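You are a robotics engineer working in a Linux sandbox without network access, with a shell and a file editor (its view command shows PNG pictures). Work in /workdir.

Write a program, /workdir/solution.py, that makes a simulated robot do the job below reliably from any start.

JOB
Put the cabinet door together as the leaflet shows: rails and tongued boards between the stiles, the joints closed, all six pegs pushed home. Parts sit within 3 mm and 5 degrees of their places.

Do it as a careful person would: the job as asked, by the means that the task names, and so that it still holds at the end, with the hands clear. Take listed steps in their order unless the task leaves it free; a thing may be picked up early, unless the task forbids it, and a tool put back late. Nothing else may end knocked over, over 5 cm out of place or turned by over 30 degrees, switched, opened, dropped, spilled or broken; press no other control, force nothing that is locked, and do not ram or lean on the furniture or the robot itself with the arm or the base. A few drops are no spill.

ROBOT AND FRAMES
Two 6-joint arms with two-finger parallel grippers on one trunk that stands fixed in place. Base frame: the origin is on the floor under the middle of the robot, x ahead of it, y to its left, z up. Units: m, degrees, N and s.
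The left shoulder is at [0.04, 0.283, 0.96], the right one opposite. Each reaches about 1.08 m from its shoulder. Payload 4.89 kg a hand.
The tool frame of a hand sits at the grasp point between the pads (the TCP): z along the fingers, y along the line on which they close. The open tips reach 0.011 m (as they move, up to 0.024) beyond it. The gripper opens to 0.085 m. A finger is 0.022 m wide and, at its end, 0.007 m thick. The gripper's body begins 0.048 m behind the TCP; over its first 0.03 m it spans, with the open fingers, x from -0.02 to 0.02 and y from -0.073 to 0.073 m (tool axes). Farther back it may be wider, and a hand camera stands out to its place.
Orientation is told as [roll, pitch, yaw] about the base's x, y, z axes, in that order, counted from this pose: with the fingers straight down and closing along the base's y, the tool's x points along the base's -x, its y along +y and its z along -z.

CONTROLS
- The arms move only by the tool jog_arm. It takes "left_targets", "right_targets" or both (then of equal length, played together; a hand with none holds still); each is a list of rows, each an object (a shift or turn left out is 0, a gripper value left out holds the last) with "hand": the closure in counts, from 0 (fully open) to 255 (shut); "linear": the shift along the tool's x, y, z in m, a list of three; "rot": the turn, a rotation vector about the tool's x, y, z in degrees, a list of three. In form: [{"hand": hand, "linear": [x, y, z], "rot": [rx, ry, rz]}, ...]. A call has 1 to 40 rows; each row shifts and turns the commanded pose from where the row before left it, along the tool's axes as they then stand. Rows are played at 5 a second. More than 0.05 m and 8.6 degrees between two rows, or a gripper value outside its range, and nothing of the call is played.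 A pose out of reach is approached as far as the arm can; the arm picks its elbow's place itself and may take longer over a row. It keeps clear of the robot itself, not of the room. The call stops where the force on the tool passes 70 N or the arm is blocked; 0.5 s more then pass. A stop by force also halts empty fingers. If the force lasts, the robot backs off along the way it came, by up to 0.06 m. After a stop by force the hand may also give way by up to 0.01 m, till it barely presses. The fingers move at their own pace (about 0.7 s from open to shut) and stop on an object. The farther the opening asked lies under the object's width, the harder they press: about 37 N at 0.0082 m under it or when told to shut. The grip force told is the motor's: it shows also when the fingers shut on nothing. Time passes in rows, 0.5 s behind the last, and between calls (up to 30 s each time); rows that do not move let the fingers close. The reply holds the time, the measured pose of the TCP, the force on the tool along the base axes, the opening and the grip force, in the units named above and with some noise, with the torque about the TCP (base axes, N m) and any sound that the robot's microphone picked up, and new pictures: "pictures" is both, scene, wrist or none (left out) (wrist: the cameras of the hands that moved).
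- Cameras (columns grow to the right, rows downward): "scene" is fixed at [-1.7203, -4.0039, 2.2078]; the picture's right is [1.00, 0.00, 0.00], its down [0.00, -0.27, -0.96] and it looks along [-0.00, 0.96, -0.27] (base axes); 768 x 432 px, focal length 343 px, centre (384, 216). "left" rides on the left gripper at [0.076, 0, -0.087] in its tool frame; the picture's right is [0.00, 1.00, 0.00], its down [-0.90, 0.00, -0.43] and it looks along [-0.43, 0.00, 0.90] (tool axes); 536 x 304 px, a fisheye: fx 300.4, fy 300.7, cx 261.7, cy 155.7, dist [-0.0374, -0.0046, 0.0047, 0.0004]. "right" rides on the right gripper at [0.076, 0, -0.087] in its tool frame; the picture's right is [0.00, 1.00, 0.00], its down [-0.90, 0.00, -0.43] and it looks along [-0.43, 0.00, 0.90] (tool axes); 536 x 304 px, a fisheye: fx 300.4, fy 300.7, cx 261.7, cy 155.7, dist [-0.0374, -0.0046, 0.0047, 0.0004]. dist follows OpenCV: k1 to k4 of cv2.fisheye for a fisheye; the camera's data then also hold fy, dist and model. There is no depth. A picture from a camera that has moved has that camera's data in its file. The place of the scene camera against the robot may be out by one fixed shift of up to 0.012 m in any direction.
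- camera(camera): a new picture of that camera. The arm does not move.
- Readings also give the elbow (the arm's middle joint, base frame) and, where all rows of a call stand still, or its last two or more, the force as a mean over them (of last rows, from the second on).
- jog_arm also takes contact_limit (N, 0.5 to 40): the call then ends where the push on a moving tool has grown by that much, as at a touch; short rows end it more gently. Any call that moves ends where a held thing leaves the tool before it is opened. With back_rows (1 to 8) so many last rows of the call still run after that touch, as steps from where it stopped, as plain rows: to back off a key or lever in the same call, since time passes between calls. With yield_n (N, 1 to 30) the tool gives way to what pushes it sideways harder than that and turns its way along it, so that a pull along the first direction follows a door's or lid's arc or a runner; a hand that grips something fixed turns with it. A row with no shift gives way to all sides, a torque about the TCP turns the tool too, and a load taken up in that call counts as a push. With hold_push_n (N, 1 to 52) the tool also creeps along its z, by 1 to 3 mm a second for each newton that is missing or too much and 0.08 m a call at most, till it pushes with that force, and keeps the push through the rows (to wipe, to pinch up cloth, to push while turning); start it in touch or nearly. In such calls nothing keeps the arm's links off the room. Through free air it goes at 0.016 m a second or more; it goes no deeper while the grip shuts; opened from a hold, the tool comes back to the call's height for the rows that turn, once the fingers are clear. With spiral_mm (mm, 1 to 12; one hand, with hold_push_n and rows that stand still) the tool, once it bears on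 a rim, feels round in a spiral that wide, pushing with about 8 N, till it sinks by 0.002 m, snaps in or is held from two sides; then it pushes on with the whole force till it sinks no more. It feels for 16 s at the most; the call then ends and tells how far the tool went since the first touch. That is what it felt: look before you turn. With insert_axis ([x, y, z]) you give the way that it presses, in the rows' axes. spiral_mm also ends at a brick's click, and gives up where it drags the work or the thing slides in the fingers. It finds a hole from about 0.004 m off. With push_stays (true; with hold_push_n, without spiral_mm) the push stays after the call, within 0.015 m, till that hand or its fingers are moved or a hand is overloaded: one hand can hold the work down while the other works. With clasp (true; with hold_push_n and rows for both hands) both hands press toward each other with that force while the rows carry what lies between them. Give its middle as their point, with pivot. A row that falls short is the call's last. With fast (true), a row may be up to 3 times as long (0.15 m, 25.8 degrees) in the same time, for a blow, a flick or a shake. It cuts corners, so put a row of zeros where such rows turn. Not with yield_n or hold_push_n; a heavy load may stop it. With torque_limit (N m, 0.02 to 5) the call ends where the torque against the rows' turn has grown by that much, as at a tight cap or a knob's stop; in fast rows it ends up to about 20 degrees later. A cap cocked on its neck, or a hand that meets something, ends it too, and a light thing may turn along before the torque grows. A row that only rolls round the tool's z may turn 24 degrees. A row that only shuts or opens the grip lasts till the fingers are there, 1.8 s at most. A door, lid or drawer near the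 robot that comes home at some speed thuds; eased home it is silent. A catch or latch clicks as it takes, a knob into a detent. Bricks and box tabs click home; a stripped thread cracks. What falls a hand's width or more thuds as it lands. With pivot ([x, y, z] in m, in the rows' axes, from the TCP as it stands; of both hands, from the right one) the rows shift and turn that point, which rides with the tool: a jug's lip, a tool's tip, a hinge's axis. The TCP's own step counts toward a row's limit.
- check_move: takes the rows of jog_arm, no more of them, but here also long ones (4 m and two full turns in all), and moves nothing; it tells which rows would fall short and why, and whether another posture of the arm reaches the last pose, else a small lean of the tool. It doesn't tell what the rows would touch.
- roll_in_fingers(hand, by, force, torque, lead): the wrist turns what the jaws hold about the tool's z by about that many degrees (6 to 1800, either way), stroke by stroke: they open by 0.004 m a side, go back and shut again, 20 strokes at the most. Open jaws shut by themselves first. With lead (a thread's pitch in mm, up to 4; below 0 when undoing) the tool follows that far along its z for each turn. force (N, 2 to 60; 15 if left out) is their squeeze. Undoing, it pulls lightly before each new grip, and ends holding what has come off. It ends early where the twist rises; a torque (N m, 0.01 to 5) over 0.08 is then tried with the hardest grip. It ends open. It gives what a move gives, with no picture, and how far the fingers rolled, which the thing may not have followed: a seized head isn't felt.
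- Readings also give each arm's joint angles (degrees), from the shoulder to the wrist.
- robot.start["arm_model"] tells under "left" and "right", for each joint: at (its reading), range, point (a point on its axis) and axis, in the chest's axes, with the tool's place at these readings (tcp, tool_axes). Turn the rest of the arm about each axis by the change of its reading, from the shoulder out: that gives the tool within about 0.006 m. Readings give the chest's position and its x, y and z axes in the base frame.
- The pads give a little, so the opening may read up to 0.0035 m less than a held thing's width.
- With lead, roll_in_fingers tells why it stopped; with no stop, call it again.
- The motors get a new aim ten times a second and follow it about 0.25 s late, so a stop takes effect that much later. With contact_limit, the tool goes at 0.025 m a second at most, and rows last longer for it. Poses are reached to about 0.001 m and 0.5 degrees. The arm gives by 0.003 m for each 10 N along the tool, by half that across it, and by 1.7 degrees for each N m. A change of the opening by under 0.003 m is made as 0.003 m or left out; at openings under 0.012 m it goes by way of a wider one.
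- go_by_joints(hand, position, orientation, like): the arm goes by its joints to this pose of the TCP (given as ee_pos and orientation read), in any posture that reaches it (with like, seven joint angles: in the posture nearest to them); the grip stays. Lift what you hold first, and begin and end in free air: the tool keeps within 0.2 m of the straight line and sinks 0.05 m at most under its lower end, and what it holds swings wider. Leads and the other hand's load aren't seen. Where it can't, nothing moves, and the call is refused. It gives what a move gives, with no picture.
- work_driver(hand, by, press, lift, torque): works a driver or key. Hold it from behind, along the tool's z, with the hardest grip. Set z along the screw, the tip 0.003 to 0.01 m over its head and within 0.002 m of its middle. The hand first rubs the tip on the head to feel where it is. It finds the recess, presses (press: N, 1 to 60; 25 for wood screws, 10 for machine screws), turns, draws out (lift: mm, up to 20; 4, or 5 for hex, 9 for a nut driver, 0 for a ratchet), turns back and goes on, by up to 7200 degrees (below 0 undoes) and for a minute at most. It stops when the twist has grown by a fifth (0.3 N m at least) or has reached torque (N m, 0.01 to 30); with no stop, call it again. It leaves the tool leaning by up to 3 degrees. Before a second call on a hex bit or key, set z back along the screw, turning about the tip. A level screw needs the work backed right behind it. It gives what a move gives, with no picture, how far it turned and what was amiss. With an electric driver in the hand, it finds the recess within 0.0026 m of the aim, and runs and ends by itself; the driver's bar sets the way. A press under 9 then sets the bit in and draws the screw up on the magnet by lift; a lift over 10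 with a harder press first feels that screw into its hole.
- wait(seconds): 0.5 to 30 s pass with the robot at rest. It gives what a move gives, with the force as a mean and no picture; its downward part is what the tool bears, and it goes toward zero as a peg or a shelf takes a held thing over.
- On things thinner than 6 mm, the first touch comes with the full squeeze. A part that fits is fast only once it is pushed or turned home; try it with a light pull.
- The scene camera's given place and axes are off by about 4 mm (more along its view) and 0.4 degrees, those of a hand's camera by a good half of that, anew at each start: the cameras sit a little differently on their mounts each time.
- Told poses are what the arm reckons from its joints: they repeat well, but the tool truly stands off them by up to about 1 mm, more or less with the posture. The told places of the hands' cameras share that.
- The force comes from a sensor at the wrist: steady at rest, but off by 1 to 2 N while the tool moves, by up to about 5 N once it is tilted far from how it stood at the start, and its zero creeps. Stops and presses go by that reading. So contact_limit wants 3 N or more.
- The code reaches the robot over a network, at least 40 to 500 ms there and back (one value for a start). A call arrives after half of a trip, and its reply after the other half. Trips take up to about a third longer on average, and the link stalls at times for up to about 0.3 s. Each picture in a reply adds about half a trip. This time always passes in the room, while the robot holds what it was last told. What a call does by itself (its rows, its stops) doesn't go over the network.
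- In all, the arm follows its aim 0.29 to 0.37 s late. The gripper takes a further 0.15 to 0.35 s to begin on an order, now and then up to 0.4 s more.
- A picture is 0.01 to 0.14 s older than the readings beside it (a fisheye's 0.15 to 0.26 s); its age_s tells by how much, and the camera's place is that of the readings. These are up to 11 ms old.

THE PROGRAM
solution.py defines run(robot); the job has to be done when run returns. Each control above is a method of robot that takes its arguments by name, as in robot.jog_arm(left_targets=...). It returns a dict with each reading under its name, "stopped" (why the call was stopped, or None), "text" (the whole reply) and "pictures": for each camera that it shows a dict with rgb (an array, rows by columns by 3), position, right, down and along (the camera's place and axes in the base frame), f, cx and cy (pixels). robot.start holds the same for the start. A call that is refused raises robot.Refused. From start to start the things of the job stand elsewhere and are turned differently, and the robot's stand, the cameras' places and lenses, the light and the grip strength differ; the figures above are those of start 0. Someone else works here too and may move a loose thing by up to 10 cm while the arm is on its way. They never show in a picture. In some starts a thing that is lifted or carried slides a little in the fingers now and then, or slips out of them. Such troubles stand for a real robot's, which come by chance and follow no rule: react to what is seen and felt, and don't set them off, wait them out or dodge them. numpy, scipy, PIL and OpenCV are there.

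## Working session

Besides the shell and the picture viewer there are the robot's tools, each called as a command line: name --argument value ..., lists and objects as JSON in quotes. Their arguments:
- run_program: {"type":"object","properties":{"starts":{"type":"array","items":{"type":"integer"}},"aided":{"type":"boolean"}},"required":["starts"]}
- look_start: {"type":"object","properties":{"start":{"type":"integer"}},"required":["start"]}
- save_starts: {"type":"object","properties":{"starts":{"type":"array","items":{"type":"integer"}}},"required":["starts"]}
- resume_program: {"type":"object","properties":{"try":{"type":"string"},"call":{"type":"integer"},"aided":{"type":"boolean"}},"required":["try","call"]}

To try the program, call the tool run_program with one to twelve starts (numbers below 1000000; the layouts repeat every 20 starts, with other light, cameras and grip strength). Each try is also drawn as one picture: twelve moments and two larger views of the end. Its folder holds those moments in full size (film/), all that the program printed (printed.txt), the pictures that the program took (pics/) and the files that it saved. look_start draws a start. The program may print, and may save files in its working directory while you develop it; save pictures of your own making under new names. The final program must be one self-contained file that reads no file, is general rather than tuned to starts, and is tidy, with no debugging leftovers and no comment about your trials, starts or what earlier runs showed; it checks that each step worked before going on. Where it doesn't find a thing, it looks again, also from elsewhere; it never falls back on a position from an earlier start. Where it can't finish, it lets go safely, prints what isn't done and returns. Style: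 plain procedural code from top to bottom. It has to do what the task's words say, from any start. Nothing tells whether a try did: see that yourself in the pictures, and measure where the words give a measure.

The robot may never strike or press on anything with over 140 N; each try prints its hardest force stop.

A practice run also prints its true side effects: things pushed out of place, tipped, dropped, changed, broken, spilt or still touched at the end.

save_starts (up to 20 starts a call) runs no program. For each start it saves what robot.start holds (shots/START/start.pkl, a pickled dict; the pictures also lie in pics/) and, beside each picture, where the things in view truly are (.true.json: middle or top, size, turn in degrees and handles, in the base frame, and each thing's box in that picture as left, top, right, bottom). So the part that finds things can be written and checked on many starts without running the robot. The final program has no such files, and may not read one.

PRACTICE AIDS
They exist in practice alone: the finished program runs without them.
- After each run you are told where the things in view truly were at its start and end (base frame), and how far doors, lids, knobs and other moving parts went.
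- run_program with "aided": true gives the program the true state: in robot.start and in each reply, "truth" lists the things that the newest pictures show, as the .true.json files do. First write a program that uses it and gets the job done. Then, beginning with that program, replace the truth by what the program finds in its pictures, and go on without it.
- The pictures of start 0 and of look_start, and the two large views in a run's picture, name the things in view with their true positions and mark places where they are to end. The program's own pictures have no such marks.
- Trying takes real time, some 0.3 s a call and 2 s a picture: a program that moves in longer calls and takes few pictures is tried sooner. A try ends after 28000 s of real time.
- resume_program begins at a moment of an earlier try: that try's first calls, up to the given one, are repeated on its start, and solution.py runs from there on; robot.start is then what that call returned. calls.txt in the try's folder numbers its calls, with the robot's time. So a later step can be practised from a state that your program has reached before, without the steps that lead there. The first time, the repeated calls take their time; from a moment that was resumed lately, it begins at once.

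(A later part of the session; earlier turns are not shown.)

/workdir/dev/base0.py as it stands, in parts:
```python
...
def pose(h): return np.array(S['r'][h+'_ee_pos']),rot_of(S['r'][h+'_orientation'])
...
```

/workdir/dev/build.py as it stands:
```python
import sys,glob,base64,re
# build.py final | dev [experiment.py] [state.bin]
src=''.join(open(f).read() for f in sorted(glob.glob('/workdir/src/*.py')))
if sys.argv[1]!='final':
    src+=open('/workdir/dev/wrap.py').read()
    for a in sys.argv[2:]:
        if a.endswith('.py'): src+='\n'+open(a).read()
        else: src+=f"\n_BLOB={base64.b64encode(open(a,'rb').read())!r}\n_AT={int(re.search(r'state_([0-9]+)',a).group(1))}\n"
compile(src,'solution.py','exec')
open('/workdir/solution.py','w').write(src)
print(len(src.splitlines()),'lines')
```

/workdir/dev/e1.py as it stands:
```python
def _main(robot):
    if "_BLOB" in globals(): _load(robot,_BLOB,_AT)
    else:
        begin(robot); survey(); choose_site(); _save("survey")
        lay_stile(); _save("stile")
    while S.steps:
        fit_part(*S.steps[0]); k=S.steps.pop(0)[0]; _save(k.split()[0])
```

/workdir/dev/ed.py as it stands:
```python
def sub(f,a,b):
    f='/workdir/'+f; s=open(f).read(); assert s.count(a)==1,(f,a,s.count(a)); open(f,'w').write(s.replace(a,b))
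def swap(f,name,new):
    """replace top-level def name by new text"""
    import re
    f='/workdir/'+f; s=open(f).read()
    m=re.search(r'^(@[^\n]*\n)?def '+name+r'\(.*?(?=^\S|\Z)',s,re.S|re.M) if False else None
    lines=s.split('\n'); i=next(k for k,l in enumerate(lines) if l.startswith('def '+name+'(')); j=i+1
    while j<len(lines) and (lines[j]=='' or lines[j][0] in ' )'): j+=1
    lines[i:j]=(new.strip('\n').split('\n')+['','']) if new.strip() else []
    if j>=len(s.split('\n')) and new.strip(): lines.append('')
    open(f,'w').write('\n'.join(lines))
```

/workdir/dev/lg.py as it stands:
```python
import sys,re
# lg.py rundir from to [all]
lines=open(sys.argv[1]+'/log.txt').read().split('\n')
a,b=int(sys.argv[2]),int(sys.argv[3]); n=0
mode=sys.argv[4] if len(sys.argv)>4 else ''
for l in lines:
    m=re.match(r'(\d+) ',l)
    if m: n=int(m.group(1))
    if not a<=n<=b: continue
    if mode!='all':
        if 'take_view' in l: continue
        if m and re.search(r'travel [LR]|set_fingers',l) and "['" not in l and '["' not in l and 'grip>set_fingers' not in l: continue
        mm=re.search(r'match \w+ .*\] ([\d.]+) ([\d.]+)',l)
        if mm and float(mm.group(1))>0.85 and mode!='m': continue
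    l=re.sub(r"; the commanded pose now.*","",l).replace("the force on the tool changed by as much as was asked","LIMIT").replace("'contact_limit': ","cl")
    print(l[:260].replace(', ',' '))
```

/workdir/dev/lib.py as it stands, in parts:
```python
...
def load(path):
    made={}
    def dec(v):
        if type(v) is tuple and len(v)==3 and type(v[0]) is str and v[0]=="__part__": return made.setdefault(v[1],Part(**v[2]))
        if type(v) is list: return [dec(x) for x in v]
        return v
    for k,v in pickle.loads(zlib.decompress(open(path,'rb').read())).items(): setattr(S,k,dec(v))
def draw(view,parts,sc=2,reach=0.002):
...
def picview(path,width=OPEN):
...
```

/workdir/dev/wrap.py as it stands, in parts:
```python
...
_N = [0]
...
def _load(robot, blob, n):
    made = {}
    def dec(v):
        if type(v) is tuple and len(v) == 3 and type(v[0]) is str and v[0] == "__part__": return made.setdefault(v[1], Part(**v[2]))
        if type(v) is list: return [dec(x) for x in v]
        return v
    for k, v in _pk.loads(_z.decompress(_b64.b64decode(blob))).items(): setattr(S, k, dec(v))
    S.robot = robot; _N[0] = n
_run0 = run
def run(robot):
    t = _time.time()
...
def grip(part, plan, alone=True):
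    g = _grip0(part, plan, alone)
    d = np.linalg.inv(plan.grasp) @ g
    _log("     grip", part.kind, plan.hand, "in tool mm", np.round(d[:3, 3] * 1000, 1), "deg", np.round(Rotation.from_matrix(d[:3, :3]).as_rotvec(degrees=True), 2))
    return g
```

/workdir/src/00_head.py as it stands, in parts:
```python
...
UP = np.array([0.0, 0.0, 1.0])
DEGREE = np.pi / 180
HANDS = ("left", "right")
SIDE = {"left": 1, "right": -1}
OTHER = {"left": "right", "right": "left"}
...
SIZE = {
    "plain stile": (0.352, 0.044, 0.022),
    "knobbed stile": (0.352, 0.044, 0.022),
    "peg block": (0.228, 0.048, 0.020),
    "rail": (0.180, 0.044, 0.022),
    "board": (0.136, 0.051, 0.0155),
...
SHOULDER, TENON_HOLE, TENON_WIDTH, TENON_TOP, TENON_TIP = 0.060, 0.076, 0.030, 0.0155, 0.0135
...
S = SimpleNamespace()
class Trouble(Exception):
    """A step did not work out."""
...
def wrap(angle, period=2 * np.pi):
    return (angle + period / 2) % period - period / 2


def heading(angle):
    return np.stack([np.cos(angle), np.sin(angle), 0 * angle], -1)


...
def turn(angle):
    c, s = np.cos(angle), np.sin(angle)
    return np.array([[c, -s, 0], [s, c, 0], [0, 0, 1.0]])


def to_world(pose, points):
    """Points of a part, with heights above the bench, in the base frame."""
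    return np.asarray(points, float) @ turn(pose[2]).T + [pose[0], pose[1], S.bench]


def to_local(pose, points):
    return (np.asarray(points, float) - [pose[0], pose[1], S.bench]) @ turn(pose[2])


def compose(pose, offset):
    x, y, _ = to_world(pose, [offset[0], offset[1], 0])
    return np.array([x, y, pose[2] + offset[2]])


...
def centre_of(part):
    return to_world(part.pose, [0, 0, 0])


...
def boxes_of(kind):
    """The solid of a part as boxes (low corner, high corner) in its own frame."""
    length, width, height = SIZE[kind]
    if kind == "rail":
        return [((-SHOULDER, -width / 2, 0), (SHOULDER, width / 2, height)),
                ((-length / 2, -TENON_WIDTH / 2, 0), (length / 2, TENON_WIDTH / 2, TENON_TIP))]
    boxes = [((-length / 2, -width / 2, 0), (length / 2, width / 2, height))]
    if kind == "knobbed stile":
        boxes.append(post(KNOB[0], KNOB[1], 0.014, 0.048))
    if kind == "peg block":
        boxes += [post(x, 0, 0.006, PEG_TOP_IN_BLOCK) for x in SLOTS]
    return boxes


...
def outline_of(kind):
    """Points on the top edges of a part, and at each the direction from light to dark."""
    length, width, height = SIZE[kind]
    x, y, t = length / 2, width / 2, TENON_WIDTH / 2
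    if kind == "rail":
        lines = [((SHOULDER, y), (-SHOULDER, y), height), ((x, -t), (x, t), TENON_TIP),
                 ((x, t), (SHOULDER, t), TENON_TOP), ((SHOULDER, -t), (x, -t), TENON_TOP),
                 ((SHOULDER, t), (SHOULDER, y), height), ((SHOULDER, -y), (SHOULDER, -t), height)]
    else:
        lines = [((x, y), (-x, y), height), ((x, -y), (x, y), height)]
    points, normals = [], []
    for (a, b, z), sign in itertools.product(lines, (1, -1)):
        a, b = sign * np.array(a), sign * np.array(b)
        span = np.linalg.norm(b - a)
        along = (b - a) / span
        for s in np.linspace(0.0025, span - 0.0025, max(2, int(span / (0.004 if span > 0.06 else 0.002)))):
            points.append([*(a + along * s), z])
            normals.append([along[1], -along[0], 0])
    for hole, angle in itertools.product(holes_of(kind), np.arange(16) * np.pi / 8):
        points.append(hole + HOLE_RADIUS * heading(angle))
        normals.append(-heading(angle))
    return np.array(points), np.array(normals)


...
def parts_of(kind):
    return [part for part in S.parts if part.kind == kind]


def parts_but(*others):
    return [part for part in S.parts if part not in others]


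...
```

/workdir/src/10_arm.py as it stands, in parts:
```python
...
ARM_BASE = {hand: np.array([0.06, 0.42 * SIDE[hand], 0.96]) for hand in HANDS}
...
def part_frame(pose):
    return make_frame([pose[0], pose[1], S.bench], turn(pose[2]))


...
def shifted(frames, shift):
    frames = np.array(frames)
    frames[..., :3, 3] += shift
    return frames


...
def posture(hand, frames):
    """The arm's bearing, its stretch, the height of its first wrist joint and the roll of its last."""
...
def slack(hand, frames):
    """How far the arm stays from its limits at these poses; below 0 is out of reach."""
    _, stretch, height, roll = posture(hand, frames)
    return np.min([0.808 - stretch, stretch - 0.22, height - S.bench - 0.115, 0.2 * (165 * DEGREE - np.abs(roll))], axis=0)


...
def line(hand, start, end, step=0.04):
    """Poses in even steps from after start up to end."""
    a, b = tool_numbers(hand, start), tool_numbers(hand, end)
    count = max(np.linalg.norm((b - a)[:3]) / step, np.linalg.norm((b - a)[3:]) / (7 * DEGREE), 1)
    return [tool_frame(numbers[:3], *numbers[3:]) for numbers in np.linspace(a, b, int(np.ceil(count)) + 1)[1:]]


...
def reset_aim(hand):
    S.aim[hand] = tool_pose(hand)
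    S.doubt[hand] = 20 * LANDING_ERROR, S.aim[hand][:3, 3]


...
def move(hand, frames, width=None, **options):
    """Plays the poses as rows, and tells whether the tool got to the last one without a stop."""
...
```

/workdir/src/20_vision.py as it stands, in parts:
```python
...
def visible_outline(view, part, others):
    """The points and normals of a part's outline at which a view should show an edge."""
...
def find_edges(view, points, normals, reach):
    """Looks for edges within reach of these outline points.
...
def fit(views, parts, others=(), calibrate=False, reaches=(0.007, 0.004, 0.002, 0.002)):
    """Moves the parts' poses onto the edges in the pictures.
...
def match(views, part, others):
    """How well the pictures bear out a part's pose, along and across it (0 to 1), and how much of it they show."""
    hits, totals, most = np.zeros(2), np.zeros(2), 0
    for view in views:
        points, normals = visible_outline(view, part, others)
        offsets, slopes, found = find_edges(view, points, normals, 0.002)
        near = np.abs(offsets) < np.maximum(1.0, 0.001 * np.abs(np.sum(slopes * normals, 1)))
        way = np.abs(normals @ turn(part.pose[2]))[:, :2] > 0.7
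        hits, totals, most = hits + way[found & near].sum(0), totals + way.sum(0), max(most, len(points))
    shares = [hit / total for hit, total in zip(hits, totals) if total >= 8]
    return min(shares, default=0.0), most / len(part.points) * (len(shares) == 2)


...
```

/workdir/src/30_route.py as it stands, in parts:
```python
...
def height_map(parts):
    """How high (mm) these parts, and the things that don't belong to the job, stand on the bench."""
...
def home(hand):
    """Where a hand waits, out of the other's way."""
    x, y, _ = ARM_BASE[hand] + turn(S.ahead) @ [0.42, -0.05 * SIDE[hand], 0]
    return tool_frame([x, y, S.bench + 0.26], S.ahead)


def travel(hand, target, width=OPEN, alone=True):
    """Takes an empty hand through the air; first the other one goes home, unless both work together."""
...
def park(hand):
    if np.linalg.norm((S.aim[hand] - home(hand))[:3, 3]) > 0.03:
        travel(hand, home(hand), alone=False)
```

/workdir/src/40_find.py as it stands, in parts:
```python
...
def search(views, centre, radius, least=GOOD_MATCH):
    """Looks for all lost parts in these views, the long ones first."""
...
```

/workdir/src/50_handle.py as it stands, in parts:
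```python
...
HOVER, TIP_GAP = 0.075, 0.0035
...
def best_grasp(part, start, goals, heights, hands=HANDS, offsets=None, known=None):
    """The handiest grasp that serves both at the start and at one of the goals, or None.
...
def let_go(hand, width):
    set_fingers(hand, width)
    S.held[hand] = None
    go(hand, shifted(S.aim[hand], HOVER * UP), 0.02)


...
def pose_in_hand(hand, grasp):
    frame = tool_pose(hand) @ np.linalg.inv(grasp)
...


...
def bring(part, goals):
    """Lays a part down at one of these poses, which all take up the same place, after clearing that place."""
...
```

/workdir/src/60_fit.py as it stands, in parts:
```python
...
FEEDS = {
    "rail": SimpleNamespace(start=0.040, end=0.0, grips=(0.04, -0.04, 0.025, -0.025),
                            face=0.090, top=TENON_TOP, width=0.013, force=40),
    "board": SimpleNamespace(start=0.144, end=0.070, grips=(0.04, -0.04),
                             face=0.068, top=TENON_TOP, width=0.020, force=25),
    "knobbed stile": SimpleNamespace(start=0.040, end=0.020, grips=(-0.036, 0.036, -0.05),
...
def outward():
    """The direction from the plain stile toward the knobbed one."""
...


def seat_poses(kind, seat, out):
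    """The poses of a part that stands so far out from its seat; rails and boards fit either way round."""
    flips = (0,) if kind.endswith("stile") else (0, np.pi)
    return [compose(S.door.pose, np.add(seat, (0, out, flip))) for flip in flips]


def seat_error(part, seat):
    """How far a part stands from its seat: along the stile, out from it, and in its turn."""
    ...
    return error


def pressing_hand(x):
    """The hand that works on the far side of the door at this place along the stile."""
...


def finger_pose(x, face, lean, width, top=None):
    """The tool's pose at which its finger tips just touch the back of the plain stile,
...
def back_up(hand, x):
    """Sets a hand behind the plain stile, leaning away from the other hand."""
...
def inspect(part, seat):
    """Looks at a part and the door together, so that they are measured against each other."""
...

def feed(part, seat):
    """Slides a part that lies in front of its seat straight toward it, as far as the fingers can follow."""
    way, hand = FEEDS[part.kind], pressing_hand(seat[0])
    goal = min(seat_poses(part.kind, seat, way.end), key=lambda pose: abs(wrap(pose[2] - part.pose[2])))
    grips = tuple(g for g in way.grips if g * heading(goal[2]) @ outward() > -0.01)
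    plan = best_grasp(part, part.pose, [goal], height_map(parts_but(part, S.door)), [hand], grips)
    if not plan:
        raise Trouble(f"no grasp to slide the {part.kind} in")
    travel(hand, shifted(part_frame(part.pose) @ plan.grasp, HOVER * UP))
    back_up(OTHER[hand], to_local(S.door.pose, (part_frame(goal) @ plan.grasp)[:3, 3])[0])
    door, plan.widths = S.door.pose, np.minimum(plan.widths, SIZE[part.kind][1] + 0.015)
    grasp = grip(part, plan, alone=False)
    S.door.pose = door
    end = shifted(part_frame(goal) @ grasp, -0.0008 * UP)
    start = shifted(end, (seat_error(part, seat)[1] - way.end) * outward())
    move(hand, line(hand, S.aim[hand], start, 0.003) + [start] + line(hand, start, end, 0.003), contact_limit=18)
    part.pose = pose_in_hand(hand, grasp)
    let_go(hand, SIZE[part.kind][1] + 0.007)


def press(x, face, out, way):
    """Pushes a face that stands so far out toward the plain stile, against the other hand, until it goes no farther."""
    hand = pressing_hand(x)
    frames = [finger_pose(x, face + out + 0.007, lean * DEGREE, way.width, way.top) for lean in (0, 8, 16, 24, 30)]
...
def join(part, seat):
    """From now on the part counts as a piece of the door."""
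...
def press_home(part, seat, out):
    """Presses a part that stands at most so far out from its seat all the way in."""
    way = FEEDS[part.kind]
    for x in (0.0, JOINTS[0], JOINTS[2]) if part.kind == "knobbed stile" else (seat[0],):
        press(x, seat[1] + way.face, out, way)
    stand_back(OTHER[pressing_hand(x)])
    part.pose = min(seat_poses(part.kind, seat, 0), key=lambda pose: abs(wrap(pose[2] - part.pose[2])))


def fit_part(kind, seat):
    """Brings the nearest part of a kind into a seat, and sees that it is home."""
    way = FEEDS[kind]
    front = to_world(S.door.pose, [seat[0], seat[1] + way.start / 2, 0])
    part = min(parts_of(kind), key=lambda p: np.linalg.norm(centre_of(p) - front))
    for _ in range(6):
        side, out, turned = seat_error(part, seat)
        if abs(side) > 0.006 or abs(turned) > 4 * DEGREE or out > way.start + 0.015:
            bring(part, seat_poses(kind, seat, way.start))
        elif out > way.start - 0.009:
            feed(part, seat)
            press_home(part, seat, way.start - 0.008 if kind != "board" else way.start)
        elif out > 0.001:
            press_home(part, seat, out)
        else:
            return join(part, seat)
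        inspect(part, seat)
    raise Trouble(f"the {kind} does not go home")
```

```bash
cd /workdir; python - <<'EOF'
exec(open('dev/ed.py').read())
f='src/60_fit.py'
swap(f,'seat_poses','''
def seat_poses(kind, seat, side=0.0, out=0.0):
    """The poses of a part that stands so far off its seat; rails and boards fit either way round."""
    flips = (0,) if kind.endswith("stile") else (0, np.pi)
    return [compose(S.door.pose, np.add(seat, (side, out, flip))) for flip in flips]


def seat_pose(part, seat, side=0.0, out=0.0):
    return min(seat_poses(part.kind, seat, side, out), key=lambda pose: abs(wrap(pose[2] - part.pose[2])))


def feed_path(kind, seat):
    """The way in, as offsets (side, out) from the seat.

    A board passes the corner of its outer neighbour with room to spare, then leans on that neighbour and slides along it.
    """
    way, outer = FEEDS[kind], np.sign(seat[0])
    if kind != "board":
        return [(0, way.start), (0, way.end)]
    entry = 0.115 if abs(seat[0]) > 0.07 else 0.132
    return [(-0.003 * outer, way.start), (-0.003 * outer, entry), (0.0015 * outer, entry), (0.0015 * outer, entry - 0.012),
            (0.0005 * outer, way.end)]
''')
swap(f,'feed','''
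def feed(part, seat):
    """Slides a part that lies in front of its seat toward it, and tells whether it went as far as the fingers can follow."""
    hand, path = pressing_hand(seat[0]), feed_path(part.kind, seat)
    goal = seat_pose(part, seat, *path[-1])
    grips = tuple(g for g in FEEDS[part.kind].grips if g * heading(goal[2]) @ outward() > -0.01)
    plan = best_grasp(part, part.pose, [goal], height_map(parts_but(part, S.door)), [hand], grips)
    if not plan:
        raise Trouble(f"no grasp to slide the {part.kind} in")
    travel(hand, shifted(part_frame(part.pose) @ plan.grasp, HOVER * UP))
    back_up(OTHER[hand], to_local(S.door.pose, (part_frame(goal) @ plan.grasp)[:3, 3])[0])
    door, plan.widths = S.door.pose, np.minimum(plan.widths, SIZE[part.kind][1] + 0.015)
    grasp = grip(part, plan, alone=False)
    S.door.pose = door
    frames = [S.aim[hand]]
    for offset in path:
        corner = shifted(part_frame(seat_pose(part, seat, *offset)) @ grasp, -0.0008 * UP)
        frames += line(hand, frames[-1], corner, 0.004) + [corner] * (2 if offset != path[-1] else 0)
    arrived = move(hand, frames[1:], contact_limit=18)
    part.pose = pose_in_hand(hand, grasp)
    let_go(hand, SIZE[part.kind][1] + 0.007)
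    return arrived
''')
sub(f,'''    part.pose = min(seat_poses(part.kind, seat, 0), key=lambda pose: abs(wrap(pose[2] - part.pose[2])))
''','''    part.pose = seat_pose(part, seat)
''')
swap(f,'fit_part','''
def fit_part(kind, seat):
    """Brings the nearest part of a kind into a seat, and sees that it is home."""
    way = FEEDS[kind]
    front = to_world(S.door.pose, [seat[0], seat[1] + way.start / 2, 0])
    part = min(parts_of(kind), key=lambda p: np.linalg.norm(centre_of(p) - front))
    for _ in range(6):
        side, out, turned = seat_error(part, seat)
        if abs(side) > 0.008 or abs(turned) > 4 * DEGREE or out > way.start + 0.015:
            bring(part, seat_poses(kind, seat, *feed_path(kind, seat)[0]))
        elif out > way.start - 0.008:
            if feed(part, seat) or kind != "board":
                press_home(part, seat, max(way.end + 0.003, 0.032))
        elif out > 0.001:
            press_home(part, seat, out)
        else:
            return join(part, seat)
        inspect(part, seat)
    raise Trouble(f"the {kind} does not go home")
''')
EOF
python dev/build.py dev dev/e1.py runs/013_start1/state_0060_stile.bin
```

```text
1452 lines
```

resume_program --try "013_start1" --call 60 --aided true

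```text
start 1: the program ran to its end; ended at 460 s after 120 calls; force stops 0; side effects: none; picture: runs/014_start1/film.png
truly, at the start (base frame, m): plain door stile middle [0.877, -0.043, 0.751], turned 119.0 degrees; knobbed door stile middle [0.685, -0.029, 0.764], turned -83.0 degrees; door rail middle [0.878, 0.207, 0.751], turned -103.0 degrees; door rail middle [0.929, 0.312, 0.751], turned -91.0 degrees; door rail middle [0.93, 0.392, 0.751], turned -83.0 degrees; tongued board middle [0.709, -0.27, 0.749], turned -91.0 degrees; tongued board middle [0.747, -0.396, 0.749], turned -69.0 degrees; tongued board middle [0.895, -0.263, 0.749], turned -96.0 degrees; tongued board middle [0.957, -0.389, 0.749], turned -61.0 degrees; door peg middle [0.701, 0.434, 0.768], turned -93.0 degrees; door peg middle [0.699, 0.396, 0.768], turned -93.0 degrees; door peg middle [0.697, 0.358, 0.768], turned -93.0 degrees; door peg middle [0.695, 0.32, 0.768], turned -93.0 degrees; door peg middle [0.693, 0.282, 0.768], turned -93.0 degrees; door peg middle [0.691, 0.244, 0.768], turned -93.0 degrees; peg block middle [0.696, 0.339, 0.75], turned -93.0 degrees
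truly, at the end (base frame, m): plain door stile middle [0.644, -0.02, 0.751], turned 90.0 degrees; knobbed door stile middle [0.799, -0.489, 0.764], turned -180.0 degrees; door rail middle [0.726, 0.127, 0.751], turned -90.0 degrees; door rail middle [0.726, -0.02, 0.751], turned -90.0 degrees; door rail middle [0.726, -0.168, 0.751], turned -90.0 degrees; tongued board middle [0.709, -0.27, 0.749], turned -91.0 degrees; tongued board middle [0.747, -0.396, 0.749], turned -69.0 degrees; tongued board middle [0.895, -0.263, 0.749], turned -96.0 degrees; tongued board middle [0.957, -0.389, 0.749], turned -61.0 degrees; peg block middle [0.696, 0.339, 0.75], turned -93.0 degrees; leaflet middle [1.182, 0.021, 0.873], turned -83.0 degrees; offcut middle [1.19, -0.54, 0.757], turned -88.0 degrees
095, in bring
    return carry(part, plan)
  File "solution.py", line 990, in carry
    grasp = grip(part, plan)
  File "solution.py", line 1438, in grip
    g = _grip0(part, plan, alone)
  File "solution.py", line 971, in grip
    hover_over(part, hand, part_frame(part.pose) @ plan.grasp, alone)
    ~~~~~~~~~~^^^^^^^^^^^^^^^^^^^^^^^^^^^^^^^^^^^^^^^^^^^^^^^^^^^^^^^
  File "solution.py", line 947, in hover_over
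    view = look_here(hand, part)
  File "solution.py", line 819, in look_here
    raise Trouble(f"the {part.kind} is not where it was")
<run_path>.Trouble: the board is not where it was

calls 180 real 216
```

```bash
cd /workdir; sed -i 's/^    if not a<=n<=b: continue/    if not a<=n<=b or re.match(r"(  File|    [~a-z(]|Traceback|<run|$)",l): continue/' dev/lg.py; python dev/lg.py runs/014_start1 86 180 | grep -v "let_go\|stand_back\|close_in\|grip>set" | cut -c1-200; ls runs/014_start1 runs/014_start1/pics | tail -12
```

```text
     grip rail left in tool mm [-1.2 -0.2  0. ] deg [-0.  -0.2 -0.2]
87 t=228 fit_part>feed L 14 {cl18} [0.7803 0.1308 0.7652] [0.0 -0.9 0.6] F [14.7 0.7 -0.6] w 0.0439 ('oF' [-15.3 -0.8 1.9]) 
90 t=233 fit_part>press_home>press>back_up R 1  [0.6094 0.1258 0.7674] [-0.1 -26.9 0.4] F [-1.9 0.3 0.9] w 0.0454  
94 t=246 fit_part>press_home>press L 23 {cl40} [0.8244 0.132 0.7703] [0.1 -1.5 0.5] F [26.3 3.0 -0.1] w 0.0133 ('oF' [-25.2 -1.7 2.8]) 
95 t=249 fit_part>press_home>press L 8  [0.8357 0.13 0.8417] [0.0 0.0 0.6] F [0.0 0.6 -0.3] w 0.013  
     seat_error inspect rail -0.148 side 0.0 out -0.0 turn 0.00
     seat_error fit_part rail -0.148 side 0.4 out 0.1 turn -0.11
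== saved rail 99
     seat_error fit_part rail 0.0 side -333.9 out 193.4 turn -0.08
     grip rail left in tool mm [-0.2  0.3  0. ] deg [ 0.2  -0.1  -0.08]
106 t=276 fit_part>bring>carry L 17  [0.7738 -0.0206 0.789] [0.0 -0.1 -0.6] F [0.1 0.6 -1.3] w 0.0439  
107 t=279 fit_part>bring>carry L 9 {cl9} [0.7741 -0.0207 0.7651] [-0.1 -0.1 -0.6] F [-0.3 0.6 1.2] w 0.0439  
     seat_error inspect rail 0.0 side 0.1 out 40.9 turn 0.08
     match inspect rail [0.7733 -0.0204 179.3184] 0.79 0.98 (0.3 0.6 0.3)
     match inspect rail [0.7733 -0.0204 179.3185] 0.79 0.98 (0.3 0.6 0.3)
     match inspect rail [0.7677 -0.0204 179.3089] 0.06 0.99 (-5.3 0.5 0.3)
     match inspect rail [0.7622 -0.0203 179.2823] 0.00 0.91 (-10.8 0.5 0.3)
     match inspect rail [0.7561 -0.0202 179.2592] 0.17 0.89 (-16.9 0.5 0.3)
     match inspect rail [0.7561 -0.0202 179.2596] 0.17 0.89 (-16.9 0.5 0.3)
     match inspect rail [0.7472 -0.0201 179.2893] 0.00 0.75 (-25.8 0.4 0.3)
     match inspect rail [0.7422 -0.02 179.3137] 0.00 0.73 (-30.8 0.4 0.3)
     match inspect rail [0.7372 -0.02 179.3041] 0.00 0.70 (-35.8 0.4 0.3)
     match inspect rail [0.7322 -0.0199 179.2755] 0.00 0.64 (-40.8 0.4 0.3)
     seat_error fit_part rail 0.0 side 0.3 out 41.1 turn 0.10
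119 t=307 fit_part>feed>back_up L 2  [0.6082 -0.0181 0.7669] [0.2 -26.9 -0.9] F [-1.0 0.4 0.5] w 0.0446  
     grip rail right in tool mm [-0.2 -1.   0. ] deg [-0.1 -0.2  0.1]
126 t=323 fit_part>feed R 14 {cl18} [0.7872 -0.0225 0.7655] [0.0 -0.9 -0.7] F [-0.3 -0.9 1.8] w 0.0439  ["stopped in row 14 (right hand): LIMIT
129 t=328 fit_part>press_home>press>back_up L 1  [0.6042 -0.0185 0.767] [0.2 -26.3 -1.1] F [0.7 0.5 0.6] w 0.0446  
133 t=342 fit_part>press_home>press R 24 {cl40} [0.8182 -0.0216 0.7708] [0.0 -9.4 -1.1] F [21.7 -0.7 -0.6] w 0.013 ('oF' [-20.0 1.2 2.8]) 
134 t=345 fit_part>press_home>press R 8  [0.831 -0.0206 0.8443] [-0.1 -8.2 -1.0] F [-0.7 0.1 -0.1] w 0.013  
     seat_error inspect rail 0.0 side -0.0 out 0.0 turn 0.00
     seat_error fit_part rail 0.0 side -0.2 out -0.0 turn 0.03
== saved rail 138
     seat_error fit_part rail 0.148 side -564.2 out 196.9 turn 8.26
     grip rail left in tool mm [-0.8  0.4  0.1] deg [ 0.21 -0.1   0.07]
146 t=377 fit_part>bring>carry L 22  [0.7642 -0.1688 0.7918] [-0.1 -8.4 -1.1] F [0.2 0.7 -0.2] w 0.0439  
147 t=380 fit_part>bring>carry L 9 {cl9} [0.7642 -0.169 0.7665] [-0.2 -8.4 -1.1] F [0.5 0.7 -0.2] w 0.0439  
     match update board [0.7466 -0.395 21.2582] 0.72 0.46 (-0.1 1.0 0.3)
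     seat_error inspect rail 0.148 side 0.0 out 39.8 turn -0.17
     seat_error fit_part rail 0.148 side -0.0 out 39.6 turn -0.15
159 t=409 fit_part>feed>back_up L 2  [0.602 -0.1646 0.7679] [-0.1 -26.9 -0.8] F [0.0 0.7 1.3] w 0.0446  
     match update rail [0.7648 -0.1688 -1.0681] 0.77 0.61 (-0.2 0.2 -0.1)
     grip rail right in tool mm [ 0. -1.  0.] deg [0.1 0.  0.4]
166 t=425 fit_part>feed R 14 {cl18} [0.7696 -0.1696 0.7654] [-0.1 -0.7 -1.0] F [10.1 -1.8 0.5] w 0.0439 ('oF' [-7.7 1.8 1.8]) 
169 t=430 fit_part>press_home>press>back_up L 1  [0.6021 -0.1647 0.7678] [-0.1 -26.9 -0.8] F [0.4 0.5 1.0] w 0.0454  
173 t=443 fit_part>press_home>press R 23 {cl40} [0.8158 -0.1708 0.77] [-0.3 -1.7 -0.9] F [28.0 -3.0 -1.4] w 0.0133 ('oF' [-25.3 2.8 3.7]) 
174 t=446 fit_part>press_home>press R 8  [0.8262 -0.1692 0.8421] [-0.2 -0.1 -0.8] F [-0.5 -0.4 -0.5] w 0.013  
     seat_error inspect rail 0.148 side 0.0 out -0.0 turn 0.00
     seat_error fit_part rail 0.148 side 0.1 out 0.0 turn -0.00
== saved rail 178
     seat_error fit_part board 0.1 side 142.5 out 167.6 turn -5.92
     match update board [0.8951 -0.2628 173.7842] 0.50 1.00 (0.1 0.2 -0.2)
  !! TROUBLE grip>grip>hover_over>look_here the board is not where it was
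186_left.json
186_left.png
189_right.json
189_right.png
197_right.json
197_right.png
201_right.json
201_right.png
216_right.json
216_right.png
218_right.json
218_right.png
```

```bash
cd /workdir; cat > /tmp/a.py <<'EOF'
exec(open('/workdir/dev/lib.py').read())
load('/workdir/runs/014_start1/state_0178_rail.bin')
v=picview('/workdir/runs/014_start1/pics/218_right')
b=min(parts_of('board'),key=lambda p:np.linalg.norm(p.pose[:2]-[0.895,-0.263]))
fit([v],[b],S.parts)
im=draw(v,S.parts,2)
raw=cv2.resize(v.rgb[::-1,::-1,::-1].astype(np.uint8),None,fx=2,fy=2,interpolation=cv2.INTER_CUBIC)
cv2.imwrite('/tmp/o.png',np.vstack([im,raw]))
EOF
python /tmp/a.py
```

```text
(no output)
```

View /tmp/o.png

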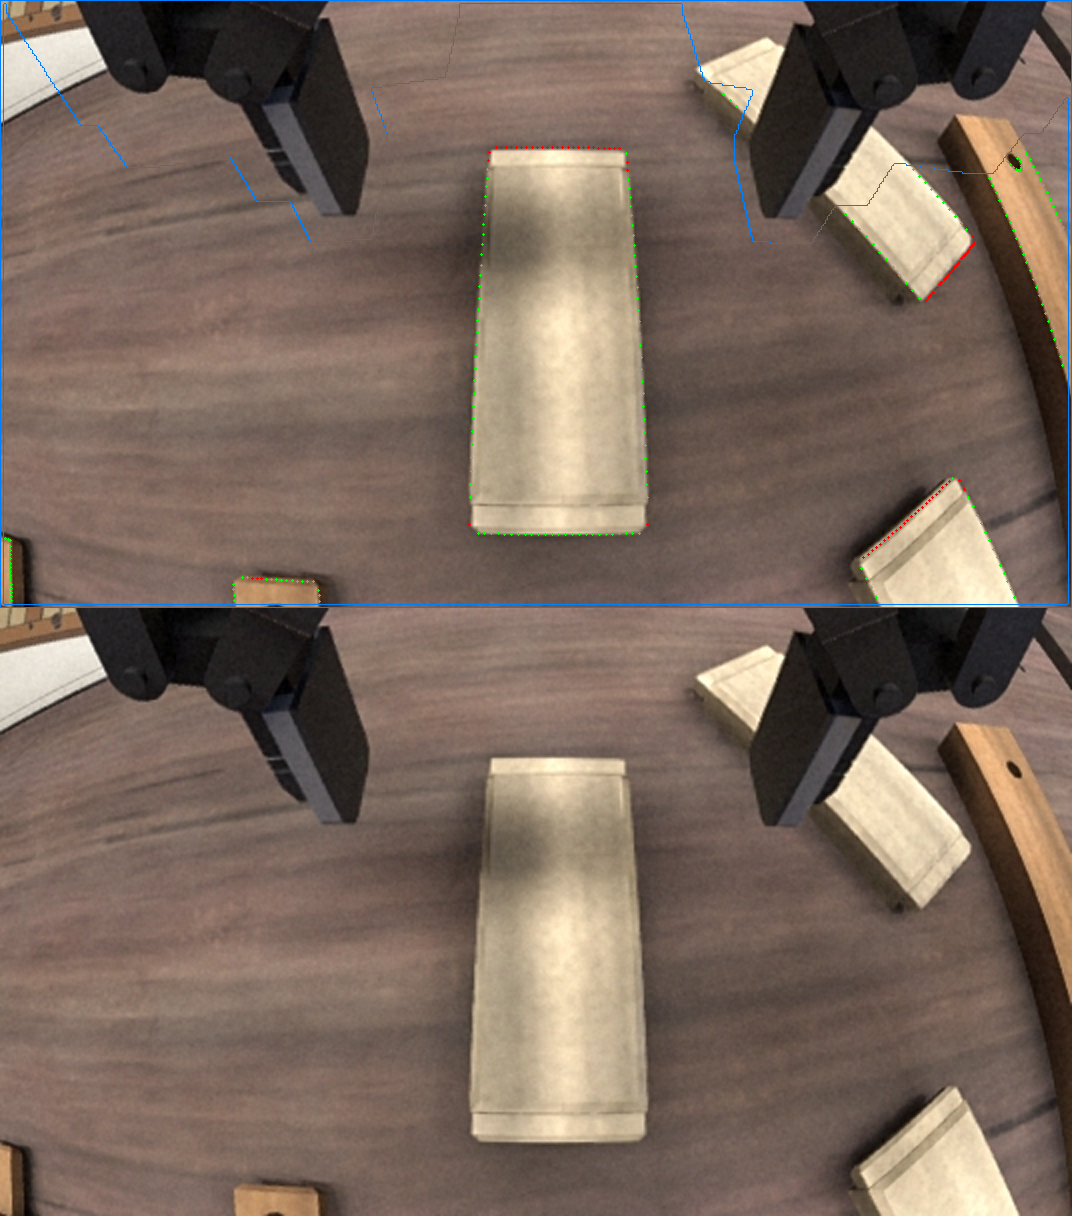

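```bash
cd /workdir; cat > /tmp/a.py <<'EOF'
exec(open('/workdir/dev/lib.py').read())
import os
rows=[];rows2=[]
for st in (1,5,7,8,18):
    load(glob.glob(f'/workdir/runs/011_start{st}/state*')[0])
    views=[picview(p[:-4]) for p in sorted(glob.glob(f'/workdir/runs/011_start{st}/pics/*_[lr]*t.png'))]
    if st==1: views.append(picview('/workdir/runs/014_start1/pics/218_right'))
    for p in parts_of('board'):
        for v in views:
            pts,nr=visible_outline(v,p,S.parts)
            if len(pts)<10: continue
            off,sl,f=find_edges(v,pts,nr,0.006)
            mm=off/np.sum(sl*nr,1)*1000
            loc=to_local(p.pose,pts); ln=nr@turn(p.pose[2])
            for s in (1,-1):
              for ax,R in ((0,rows),(1,rows2)):
                m=(ln[:,ax]*s>0.9)&f
                if m.sum()>8:
                    ray=to_local(p.pose,v.position)-loc[m].mean(0)
                    R.append((ray[ax]*s/ray[2],np.median(mm[m]),np.linalg.norm(ray)))
for R in (rows,rows2):
    R=np.array(R); print(len(R))
    for a,b in ((-3,-1.2),(-1.2,-.8),(-.8,-.5),(-.5,-.25),(-.25,0),(0,.25),(.25,.5),(.5,.8),(.8,1.2),(1.2,3)):
        m=(R[:,0]>a)&(R[:,0]<=b)
        if m.sum(): print(a,b,m.sum(),np.percentile(R[m,1],[15,50,85]).round(2),R[m,2].mean().round(2))
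EOF
python /tmp/a.py
```

```text
193
-3 -1.2 3 [-0.36  0.02  0.95] 0.55
-1.2 -0.8 17 [-1.02 -0.37  0.07] 0.51
-0.8 -0.5 26 [-0.7  -0.31 -0.06] 0.49
-0.5 -0.25 30 [-0.67 -0.3  -0.02] 0.48
-0.25 0 34 [-0.86 -0.44  0.07] 0.47
0 0.25 29 [-0.75 -0.39  0.  ] 0.46
0.25 0.5 23 [-0.48  0.17  1.13] 0.45
0.5 0.8 22 [0.25 0.74 1.29] 0.52
0.8 1.2 8 [1.28 2.33 2.64] 0.63
1.2 3 1 [2.36 2.36 2.36] 0.61
208
-3 -1.2 14 [0.85 2.47 3.54] 0.65
-1.2 -0.8 17 [0.09 0.47 0.68] 0.57
-0.8 -0.5 18 [-0.03  0.23  0.6 ] 0.47
-0.5 -0.25 25 [-0.04  0.1   0.35] 0.46
-0.25 0 25 [-0.28 -0.    0.37] 0.44
0 0.25 29 [-0.18  0.08  0.53] 0.44
0.25 0.5 17 [0.   0.27 0.37] 0.45
0.5 0.8 21 [0.13 0.38 0.59] 0.49
0.8 1.2 16 [0.27 0.55 1.07] 0.52
1.2 3 26 [-0.12  0.71  1.68] 0.55
```

```bash
cd /workdir; python - <<'EOF'
exec(open('dev/ed.py').read())
f='src/00_head.py'
sub(f,'''    if kind == "rail":
        return [((-SHOULDER, -width / 2, 0), (SHOULDER, width / 2, height)),
                ((-length / 2, -TENON_WIDTH / 2, 0), (length / 2, TENON_WIDTH / 2, TENON_TIP))]
''','''    if kind in ("rail", "board"):
        end = TENON_WIDTH if kind == "rail" else width
        return [((-SHOULDER, -width / 2, 0), (SHOULDER, width / 2, height)),
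                ((-length / 2, -end / 2, 0), (length / 2, end / 2, TENON_TIP))]
''')
sub(f,'''    else:
        lines = [((x, y), (-x, y), height), ((x, -y), (x, y), height)]''','''    elif kind == "board":
        lines = [((SHOULDER, y), (-SHOULDER, y), height), ((x, -y), (x, y), TENON_TIP)]
    else:
        lines = [((x, y), (-x, y), height), ((x, -y), (x, y), height)]''')
sub('src/20_vision.py',"np.maximum(1.0, 0.001 * np.abs","np.maximum(1.0, 0.0014 * np.abs")
sub('dev/wrap.py','''    S.robot = robot; _N[0] = n''','''    S.robot = robot; _N[0] = n
    for p in S.parts:
        if p is not S.door: p.boxes = boxes_of(p.kind); p.points, p.normals = outline_of(p.kind)''')
sub('dev/lg.py',"    l=re.sub(","    if mode=='' and re.search(r'let_go|stand_back|close_in|grip>set|seat_error inspect|back_up [LR]|press [LR] [0-9]+  \\[|carry [LR]|in tool mm',l) and \"['\" not in l and '[\"' not in l: continue\n    l=re.sub(")
EOF
python dev/build.py dev dev/e1.py runs/014_start1/state_0178_rail.bin; tail -2 runs/014_start1/calls.txt
```

```text
1457 lines
179 458.9 s jog_arm
180 459.3 s camera
```

resume_program --try "014_start1" --call 178 --aided true

```text
start 1: the program ran to its end; ended at 490 s after 16 calls; force stops 0; side effects: none; picture: runs/015_start1/film.png
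truly, at the start (base frame, m): plain door stile middle [0.877, -0.043, 0.751], turned 119.0 degrees; knobbed door stile middle [0.685, -0.029, 0.764], turned -83.0 degrees; door rail middle [0.878, 0.207, 0.751], turned -103.0 degrees; door rail middle [0.929, 0.312, 0.751], turned -91.0 degrees; door rail middle [0.93, 0.392, 0.751], turned -83.0 degrees; tongued board middle [0.709, -0.27, 0.749], turned -91.0 degrees; tongued board middle [0.747, -0.396, 0.749], turned -69.0 degrees; tongued board middle [0.895, -0.263, 0.749], turned -96.0 degrees; tongued board middle [0.957, -0.389, 0.749], turned -61.0 degrees; door peg middle [0.701, 0.434, 0.768], turned -93.0 degrees; door peg middle [0.699, 0.396, 0.768], turned -93.0 degrees; door peg middle [0.697, 0.358, 0.768], turned -93.0 degrees; door peg middle [0.695, 0.32, 0.768], turned -93.0 degrees; door peg middle [0.693, 0.282, 0.768], turned -93.0 degrees; door peg middle [0.691, 0.244, 0.768], turned -93.0 degrees; peg block middle [0.696, 0.339, 0.75], turned -93.0 degrees
truly, at the end (base frame, m): plain door stile middle [0.644, -0.02, 0.751], turned 90.0 degrees; knobbed door stile middle [0.799, -0.489, 0.764], turned -180.0 degrees; door rail middle [0.726, 0.127, 0.751], turned -90.0 degrees; door rail middle [0.726, -0.02, 0.751], turned -90.0 degrees; door rail middle [0.726, -0.168, 0.751], turned -90.0 degrees; tongued board middle [0.709, -0.27, 0.749], turned -91.0 degrees; tongued board middle [0.747, -0.396, 0.749], turned -69.0 degrees; tongued board middle [0.87, -0.118, 0.749], turned -90.0 degrees; tongued board middle [0.957, -0.389, 0.749], turned -61.0 degrees; door peg middle [0.701, 0.434, 0.768], turned -93.0 degrees; door peg middle [0.699, 0.396, 0.768], turned -93.0 degrees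; door peg middle [0.697, 0.358, 0.768], turned -93.0 degrees; door peg middle [0.695, 0.32, 0.768], turned -93.0 degrees; door peg middle [0.693, 0.282, 0.768], turned -93.0 degrees; door peg middle [0.691, 0.244, 0.768], turned -93.0 degrees; leaflet middle [1.182, 0.021, 0.873], turned -83.0 degrees
oard":
       ~~~~^^^^^^^^^^^^
  File "solution.py", line 1248, in feed
    back_up(OTHER[hand], to_local(S.door.pose, (part_frame(goal) @ plan.grasp)[:3, 3])[0])
    ~~~~~~~^^^^^^^^^^^^^^^^^^^^^^^^^^^^^^^^^^^^^^^^^^^^^^^^^^^^^^^^^^^^^^^^^^^^^^^^^^^^^^^
  File "solution.py", line 1208, in back_up
    travel(hand, shifted(behind, HOVER * UP), BACKING_WIDTH, alone=False)
    ~~~~~~^^^^^^^^^^^^^^^^^^^^^^^^^^^^^^^^^^^^^^^^^^^^^^^^^^^^^^^^^^^^^^^
  File "solution.py", line 649, in travel
    raise Trouble(f"the {hand} hand did not get through")
<run_path>.Trouble: the left hand did not get through

calls 194 real 21
```

```bash
cd /workdir; python dev/lg.py runs/015_start1 178 200 all | tail -14 | cut -c1-300; grep "^194" runs/015_start1/log.txt | cut -c1-700; ls runs/015_start1/film
```

```text
188 t=478 fit_part>bring>carry>let_go R 4  [0.8711 -0.1177 0.8388] [0.2 0.0 -0.4] F [-0.7 -0.1 -0.6] w 0.0742  
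189 t=480 fit_part>bring>carry>set_fingers R 1  [0.8712 -0.1177 0.8387] [0.2 0.0 -0.4] F [-0.6 0.0 -0.6] w 0.0853  
190 bring>carry>look_here>take_view camera right
     match update board [0.8704 -0.1171 179.7165] 0.97 1.00 (0.4 0.9 -0.3)
     seat_error inspect board 0.1 side -3.1 out 144.0 turn -0.16
191 t=483 fit_part>inspect>views_of>travel R 6  [0.7992 -0.1196 0.8926] [-0.1 0.1 0.1] F [-0.4 -0.2 -0.2] w 0.0853  
192 fit_part>inspect>views_of>take_view camera right
     match inspect plain stile [0.6444 -0.0193 -90.1711] 1.00 0.62 (-0.7 0.4 -0.2)
     match inspect board [0.8706 -0.1172 179.6157] 1.00 1.00 (0.6 0.8 -0.4)
     seat_error fit_part board 0.1 side -2.8 out 144.4 turn -0.21
193 t=486 fit_part>feed>travel R 7  [0.9111 -0.117 0.8386] [-0.2 -0.1 -0.4] F [-0.9 -0.3 0.0] w 0.0853  
194 t=490 fit_part>feed>back_up>travel L 17  [0.5887 -0.0927 0.8511] [0.0 -25.4 -0.1] F [0.2 1.0 1.1] w 0.0446  ['left hand out of reach approached as far as the arm can: row 14 (row 14: the arm would meet the other arm; short by 0.03 m and 2.0 degrees)
  !! TROUBLE fit_part>feed>back_up>travel the left hand did not get through
       ~~~~^^^^^^^^^^^^
194 t=490 fit_part>feed>back_up>travel L 17  [0.5887, -0.0927, 0.8511] [0.0, -25.4, -0.1] F [0.2, 1.0, 1.1] w 0.0446  ['left hand out of reach, approached as far as the arm can: row 14 (row 14: the arm would meet the other arm; short by 0.03 m and 2.0 degrees)']
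00_163s.png
01_182s.png
02_205s.png
03_217s.png
04_246s.png
05_276s.png
06_309s.png
07_345s.png
08_384s.png
09_408s.png
10_453s.png
11_490s.png
```

```bash
cd /workdir; cat > dev/e_meet.py <<'EOF'
def _main(robot):
    _load(robot,_BLOB,_AT)
    for h in HANDS: reset_aim(h)
    for h in HANDS: park(h)
    rng=np.random.default_rng(0); out=[]
    def rows(hand,frames):
        r,aim=[],S.aim[hand]
        for f in frames:
            step,aim=np.linalg.inv(aim)@f,f
            r.append({"linear":step[:3,3].tolist(),"rot":Rotation.from_matrix(step[:3,:3]).as_rotvec(degrees=True).tolist()})
        return r
    while len(out)<260:
        p=HANDS[rng.integers(2)]; b=OTHER[p]
        x=rng.uniform(-0.2,0.22)
        fp=shifted(finger_pose(x,rng.uniform(0.12,0.3),rng.choice([0,0,8,16,24])*DEGREE,0.02,0.015),rng.choice([0,0.075])*UP)
        fb=shifted(finger_pose(x+rng.uniform(-0.05,0.05),-0.022,rng.uniform(0,38)*DEGREE,0.045),rng.choice([0,0.075])*UP)
        if min(slack(p,fp),slack(b,fb))<0.01: continue
        k={p+"_targets":rows(p,[fp,fp]),b+"_targets":rows(b,[S.aim[b],fb])}
        r=robot.r.check_move(**k)
        out.append((p,fp,fb,r["text"]))
        if len(out)==1: print(sorted(r))
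    _pk.dump(out,open("meet.pkl","wb"))
EOF
python dev/build.py dev dev/e_meet.py runs/014_start1/state_0178_rail.bin
```

```text
1472 lines
```

resume_program --try "014_start1" --call 178

```text
start 1: the program ran to its end; ended at 570 s after 261 calls; force stops 0; side effects: none; picture: runs/016_start1/film.png
truly, at the start (base frame, m): plain door stile middle [0.877, -0.043, 0.751], turned 119.0 degrees; knobbed door stile middle [0.685, -0.029, 0.764], turned -83.0 degrees; door rail middle [0.878, 0.207, 0.751], turned -103.0 degrees; door rail middle [0.929, 0.312, 0.751], turned -91.0 degrees; door rail middle [0.93, 0.392, 0.751], turned -83.0 degrees; tongued board middle [0.709, -0.27, 0.749], turned -91.0 degrees; tongued board middle [0.747, -0.396, 0.749], turned -69.0 degrees; tongued board middle [0.895, -0.263, 0.749], turned -96.0 degrees; tongued board middle [0.957, -0.389, 0.749], turned -61.0 degrees; door peg middle [0.701, 0.434, 0.768], turned -93.0 degrees; door peg middle [0.699, 0.396, 0.768], turned -93.0 degrees; door peg middle [0.697, 0.358, 0.768], turned -93.0 degrees; door peg middle [0.695, 0.32, 0.768], turned -93.0 degrees; door peg middle [0.693, 0.282, 0.768], turned -93.0 degrees; door peg middle [0.691, 0.244, 0.768], turned -93.0 degrees; peg block middle [0.696, 0.339, 0.75], turned -93.0 degrees
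truly, at the end (base frame, m): plain door stile middle [0.644, -0.02, 0.751], turned 90.0 degrees; knobbed door stile middle [0.799, -0.489, 0.764], turned -180.0 degrees; door rail middle [0.726, 0.127, 0.751], turned -90.0 degrees; door rail middle [0.726, -0.02, 0.751], turned -90.0 degrees; door rail middle [0.726, -0.168, 0.751], turned -90.0 degrees; tongued board middle [0.709, -0.27, 0.749], turned -91.0 degrees; tongued board middle [0.747, -0.396, 0.749], turned -69.0 degrees; tongued board middle [0.895, -0.263, 0.749], turned -96.0 degrees; tongued board middle [0.957, -0.389, 0.749], turned -61.0 degrees; door peg middle [0.701, 0.434, 0.768], turned -93.0 degrees; door peg middle [0.699, 0.396, 0.768], turned -93.0 degrees; door peg middle [0.697, 0.358, 0.768], turned -93.0 degrees; door peg middle [0.695, 0.32, 0.768], turned -93.0 degrees; door peg middle [0.693, 0.282, 0.768], turned -93.0 degrees; door peg middle [0.691, 0.244, 0.768], turned -93.0 degrees; peg block middle [0.696, 0.339, 0.75], turned -93.0 degrees
['every row is in reach', 'pictures', 'stopped', 'text']
calls 179 real 78
```

```bash
cd /workdir; cat > /tmp/a.py <<'EOF'
exec(open('/workdir/dev/lib.py').read())
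import re,collections
load('/workdir/runs/014_start1/state_0178_rail.bin')
D=pickle.load(open('/workdir/runs/016_start1/meet.pkl','rb'))
c=collections.Counter(re.sub(r'[\d.]+','#',t)[:260] for *_,t in D)
for k,v in c.most_common(8): print(v,repr(k))
def bones(hand,f):
    swing,stretch,height,_=posture(hand,f)
    base,out=ARM_BASE[hand],heading(swing); inward=-SIDE[hand]*heading(swing+np.pi/2)
    rise=np.arcsin((height-base[2])/stretch)
    wrist=base+stretch*(np.cos(rise)*out+np.sin(rise)*UP)
    rise+=np.arccos(np.clip((0.425**2+stretch**2-0.392**2)/(0.85*stretch),-1,1))
    elbow=base+0.425*(np.cos(rise)*out+np.sin(rise)*UP)
    p,z,x=f[:3,3],f[:3,2],f[:3,0]
    return {'upper':(base+0.138*inward,elbow+0.138*inward),'elbow':(elbow+0.138*inward,elbow),'fore':(elbow,wrist),'w1':(wrist,wrist+0.134*inward),'w2':(wrist+0.134*inward,p-0.242*z),'hand':(p-0.242*z,p-0.05*z),'cam':(p-0.1*z,p-0.1*z+0.076*x)}
def sd(a,b):
    t=np.linspace(0,1,25)[:,None]
    return np.linalg.norm((a[0]+t*(a[1]-a[0]))[:,None]-(b[0]+t*(b[1]-b[0]))[None],axis=-1).min()
R=[]
for p,fp,fb,t in D:
    A,B=bones(p,fp),bones(OTHER[p],fb)
    d={(i,j):sd(A[i],B[j]) for i in A for j in B}
    k=min(d,key=d.get)
    R.append((d[k],k,'other arm' in t))
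by=collections.defaultdict(list)
for d,k,m in sorted(R): by[k].append(('%d'%(d*1000))+('x' if m else ''))
for k,v in by.items(): print(k,' '.join(v[:70]))
EOF
python /tmp/a.py
```

```text
204 'every row is in reach'
33 'left hand would fall short: row # (row #: the arm would meet the other arm; short by # m and # degrees; another posture of the arm reaches the last pose)'
22 'right hand would fall short: row # (row #: the arm would meet the other arm; short by # m and # degrees; another posture of the arm reaches the last pose)'
1 'left hand would fall short: row # (row #: the arm would meet the other arm; short by # m and # degrees; no clear posture reaches the last pose from here; it does with the tool turned by [-#, #, -#] degrees about the base axes)'
('w1', 'hand') 6x 29x 44x 47x 52x 52x 53x 57x 59x 62x 62x 63x 63x 69x 71x 71x 71x 77x 78x 83x 83x 84x 84x 86x 86x 89x 91x 91x 91x 94x 97x 98x 99x 101 103x 104x 106 106 107 110x 111 114 115 117 121x 122 122 123 123 123 123 124 125 126 126 128 128 129 135 136 138 138 140 140 145 146 146 148 148 149
('upper', 'w2') 52x 79x 109x 117x 126 134 136 141 142x 145x 147 149x 163 170 170 171 174 175 178 180 181 181 182 183 185 186 188 188 211 212 216 224 234 248
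('w1', 'cam') 59x 60x 196
('cam', 'hand') 63x 96 96 97 102 109 110 110 113 114 116 116 119 122 125 125 128 133 134 135 135 136 136 138 138 139 141 142 143 143 148 149 149 149 150 152 152 153 154 154 160 161 166 168 168 169 170 170 171 173 173 173 173 174 175 176 176 178 180 180 180 181 183 190 191 192 198 198 199 200
('w2', 'hand') 67x 72x
('w1', 'w2') 67x 73x 84x 94x 94 99x 100x 106 109 110x 116 118 129 151 164 181 195 201 216
('elbow', 'w2') 123
('fore', 'w2') 137 148 153 157 168 175 177 184 213
```

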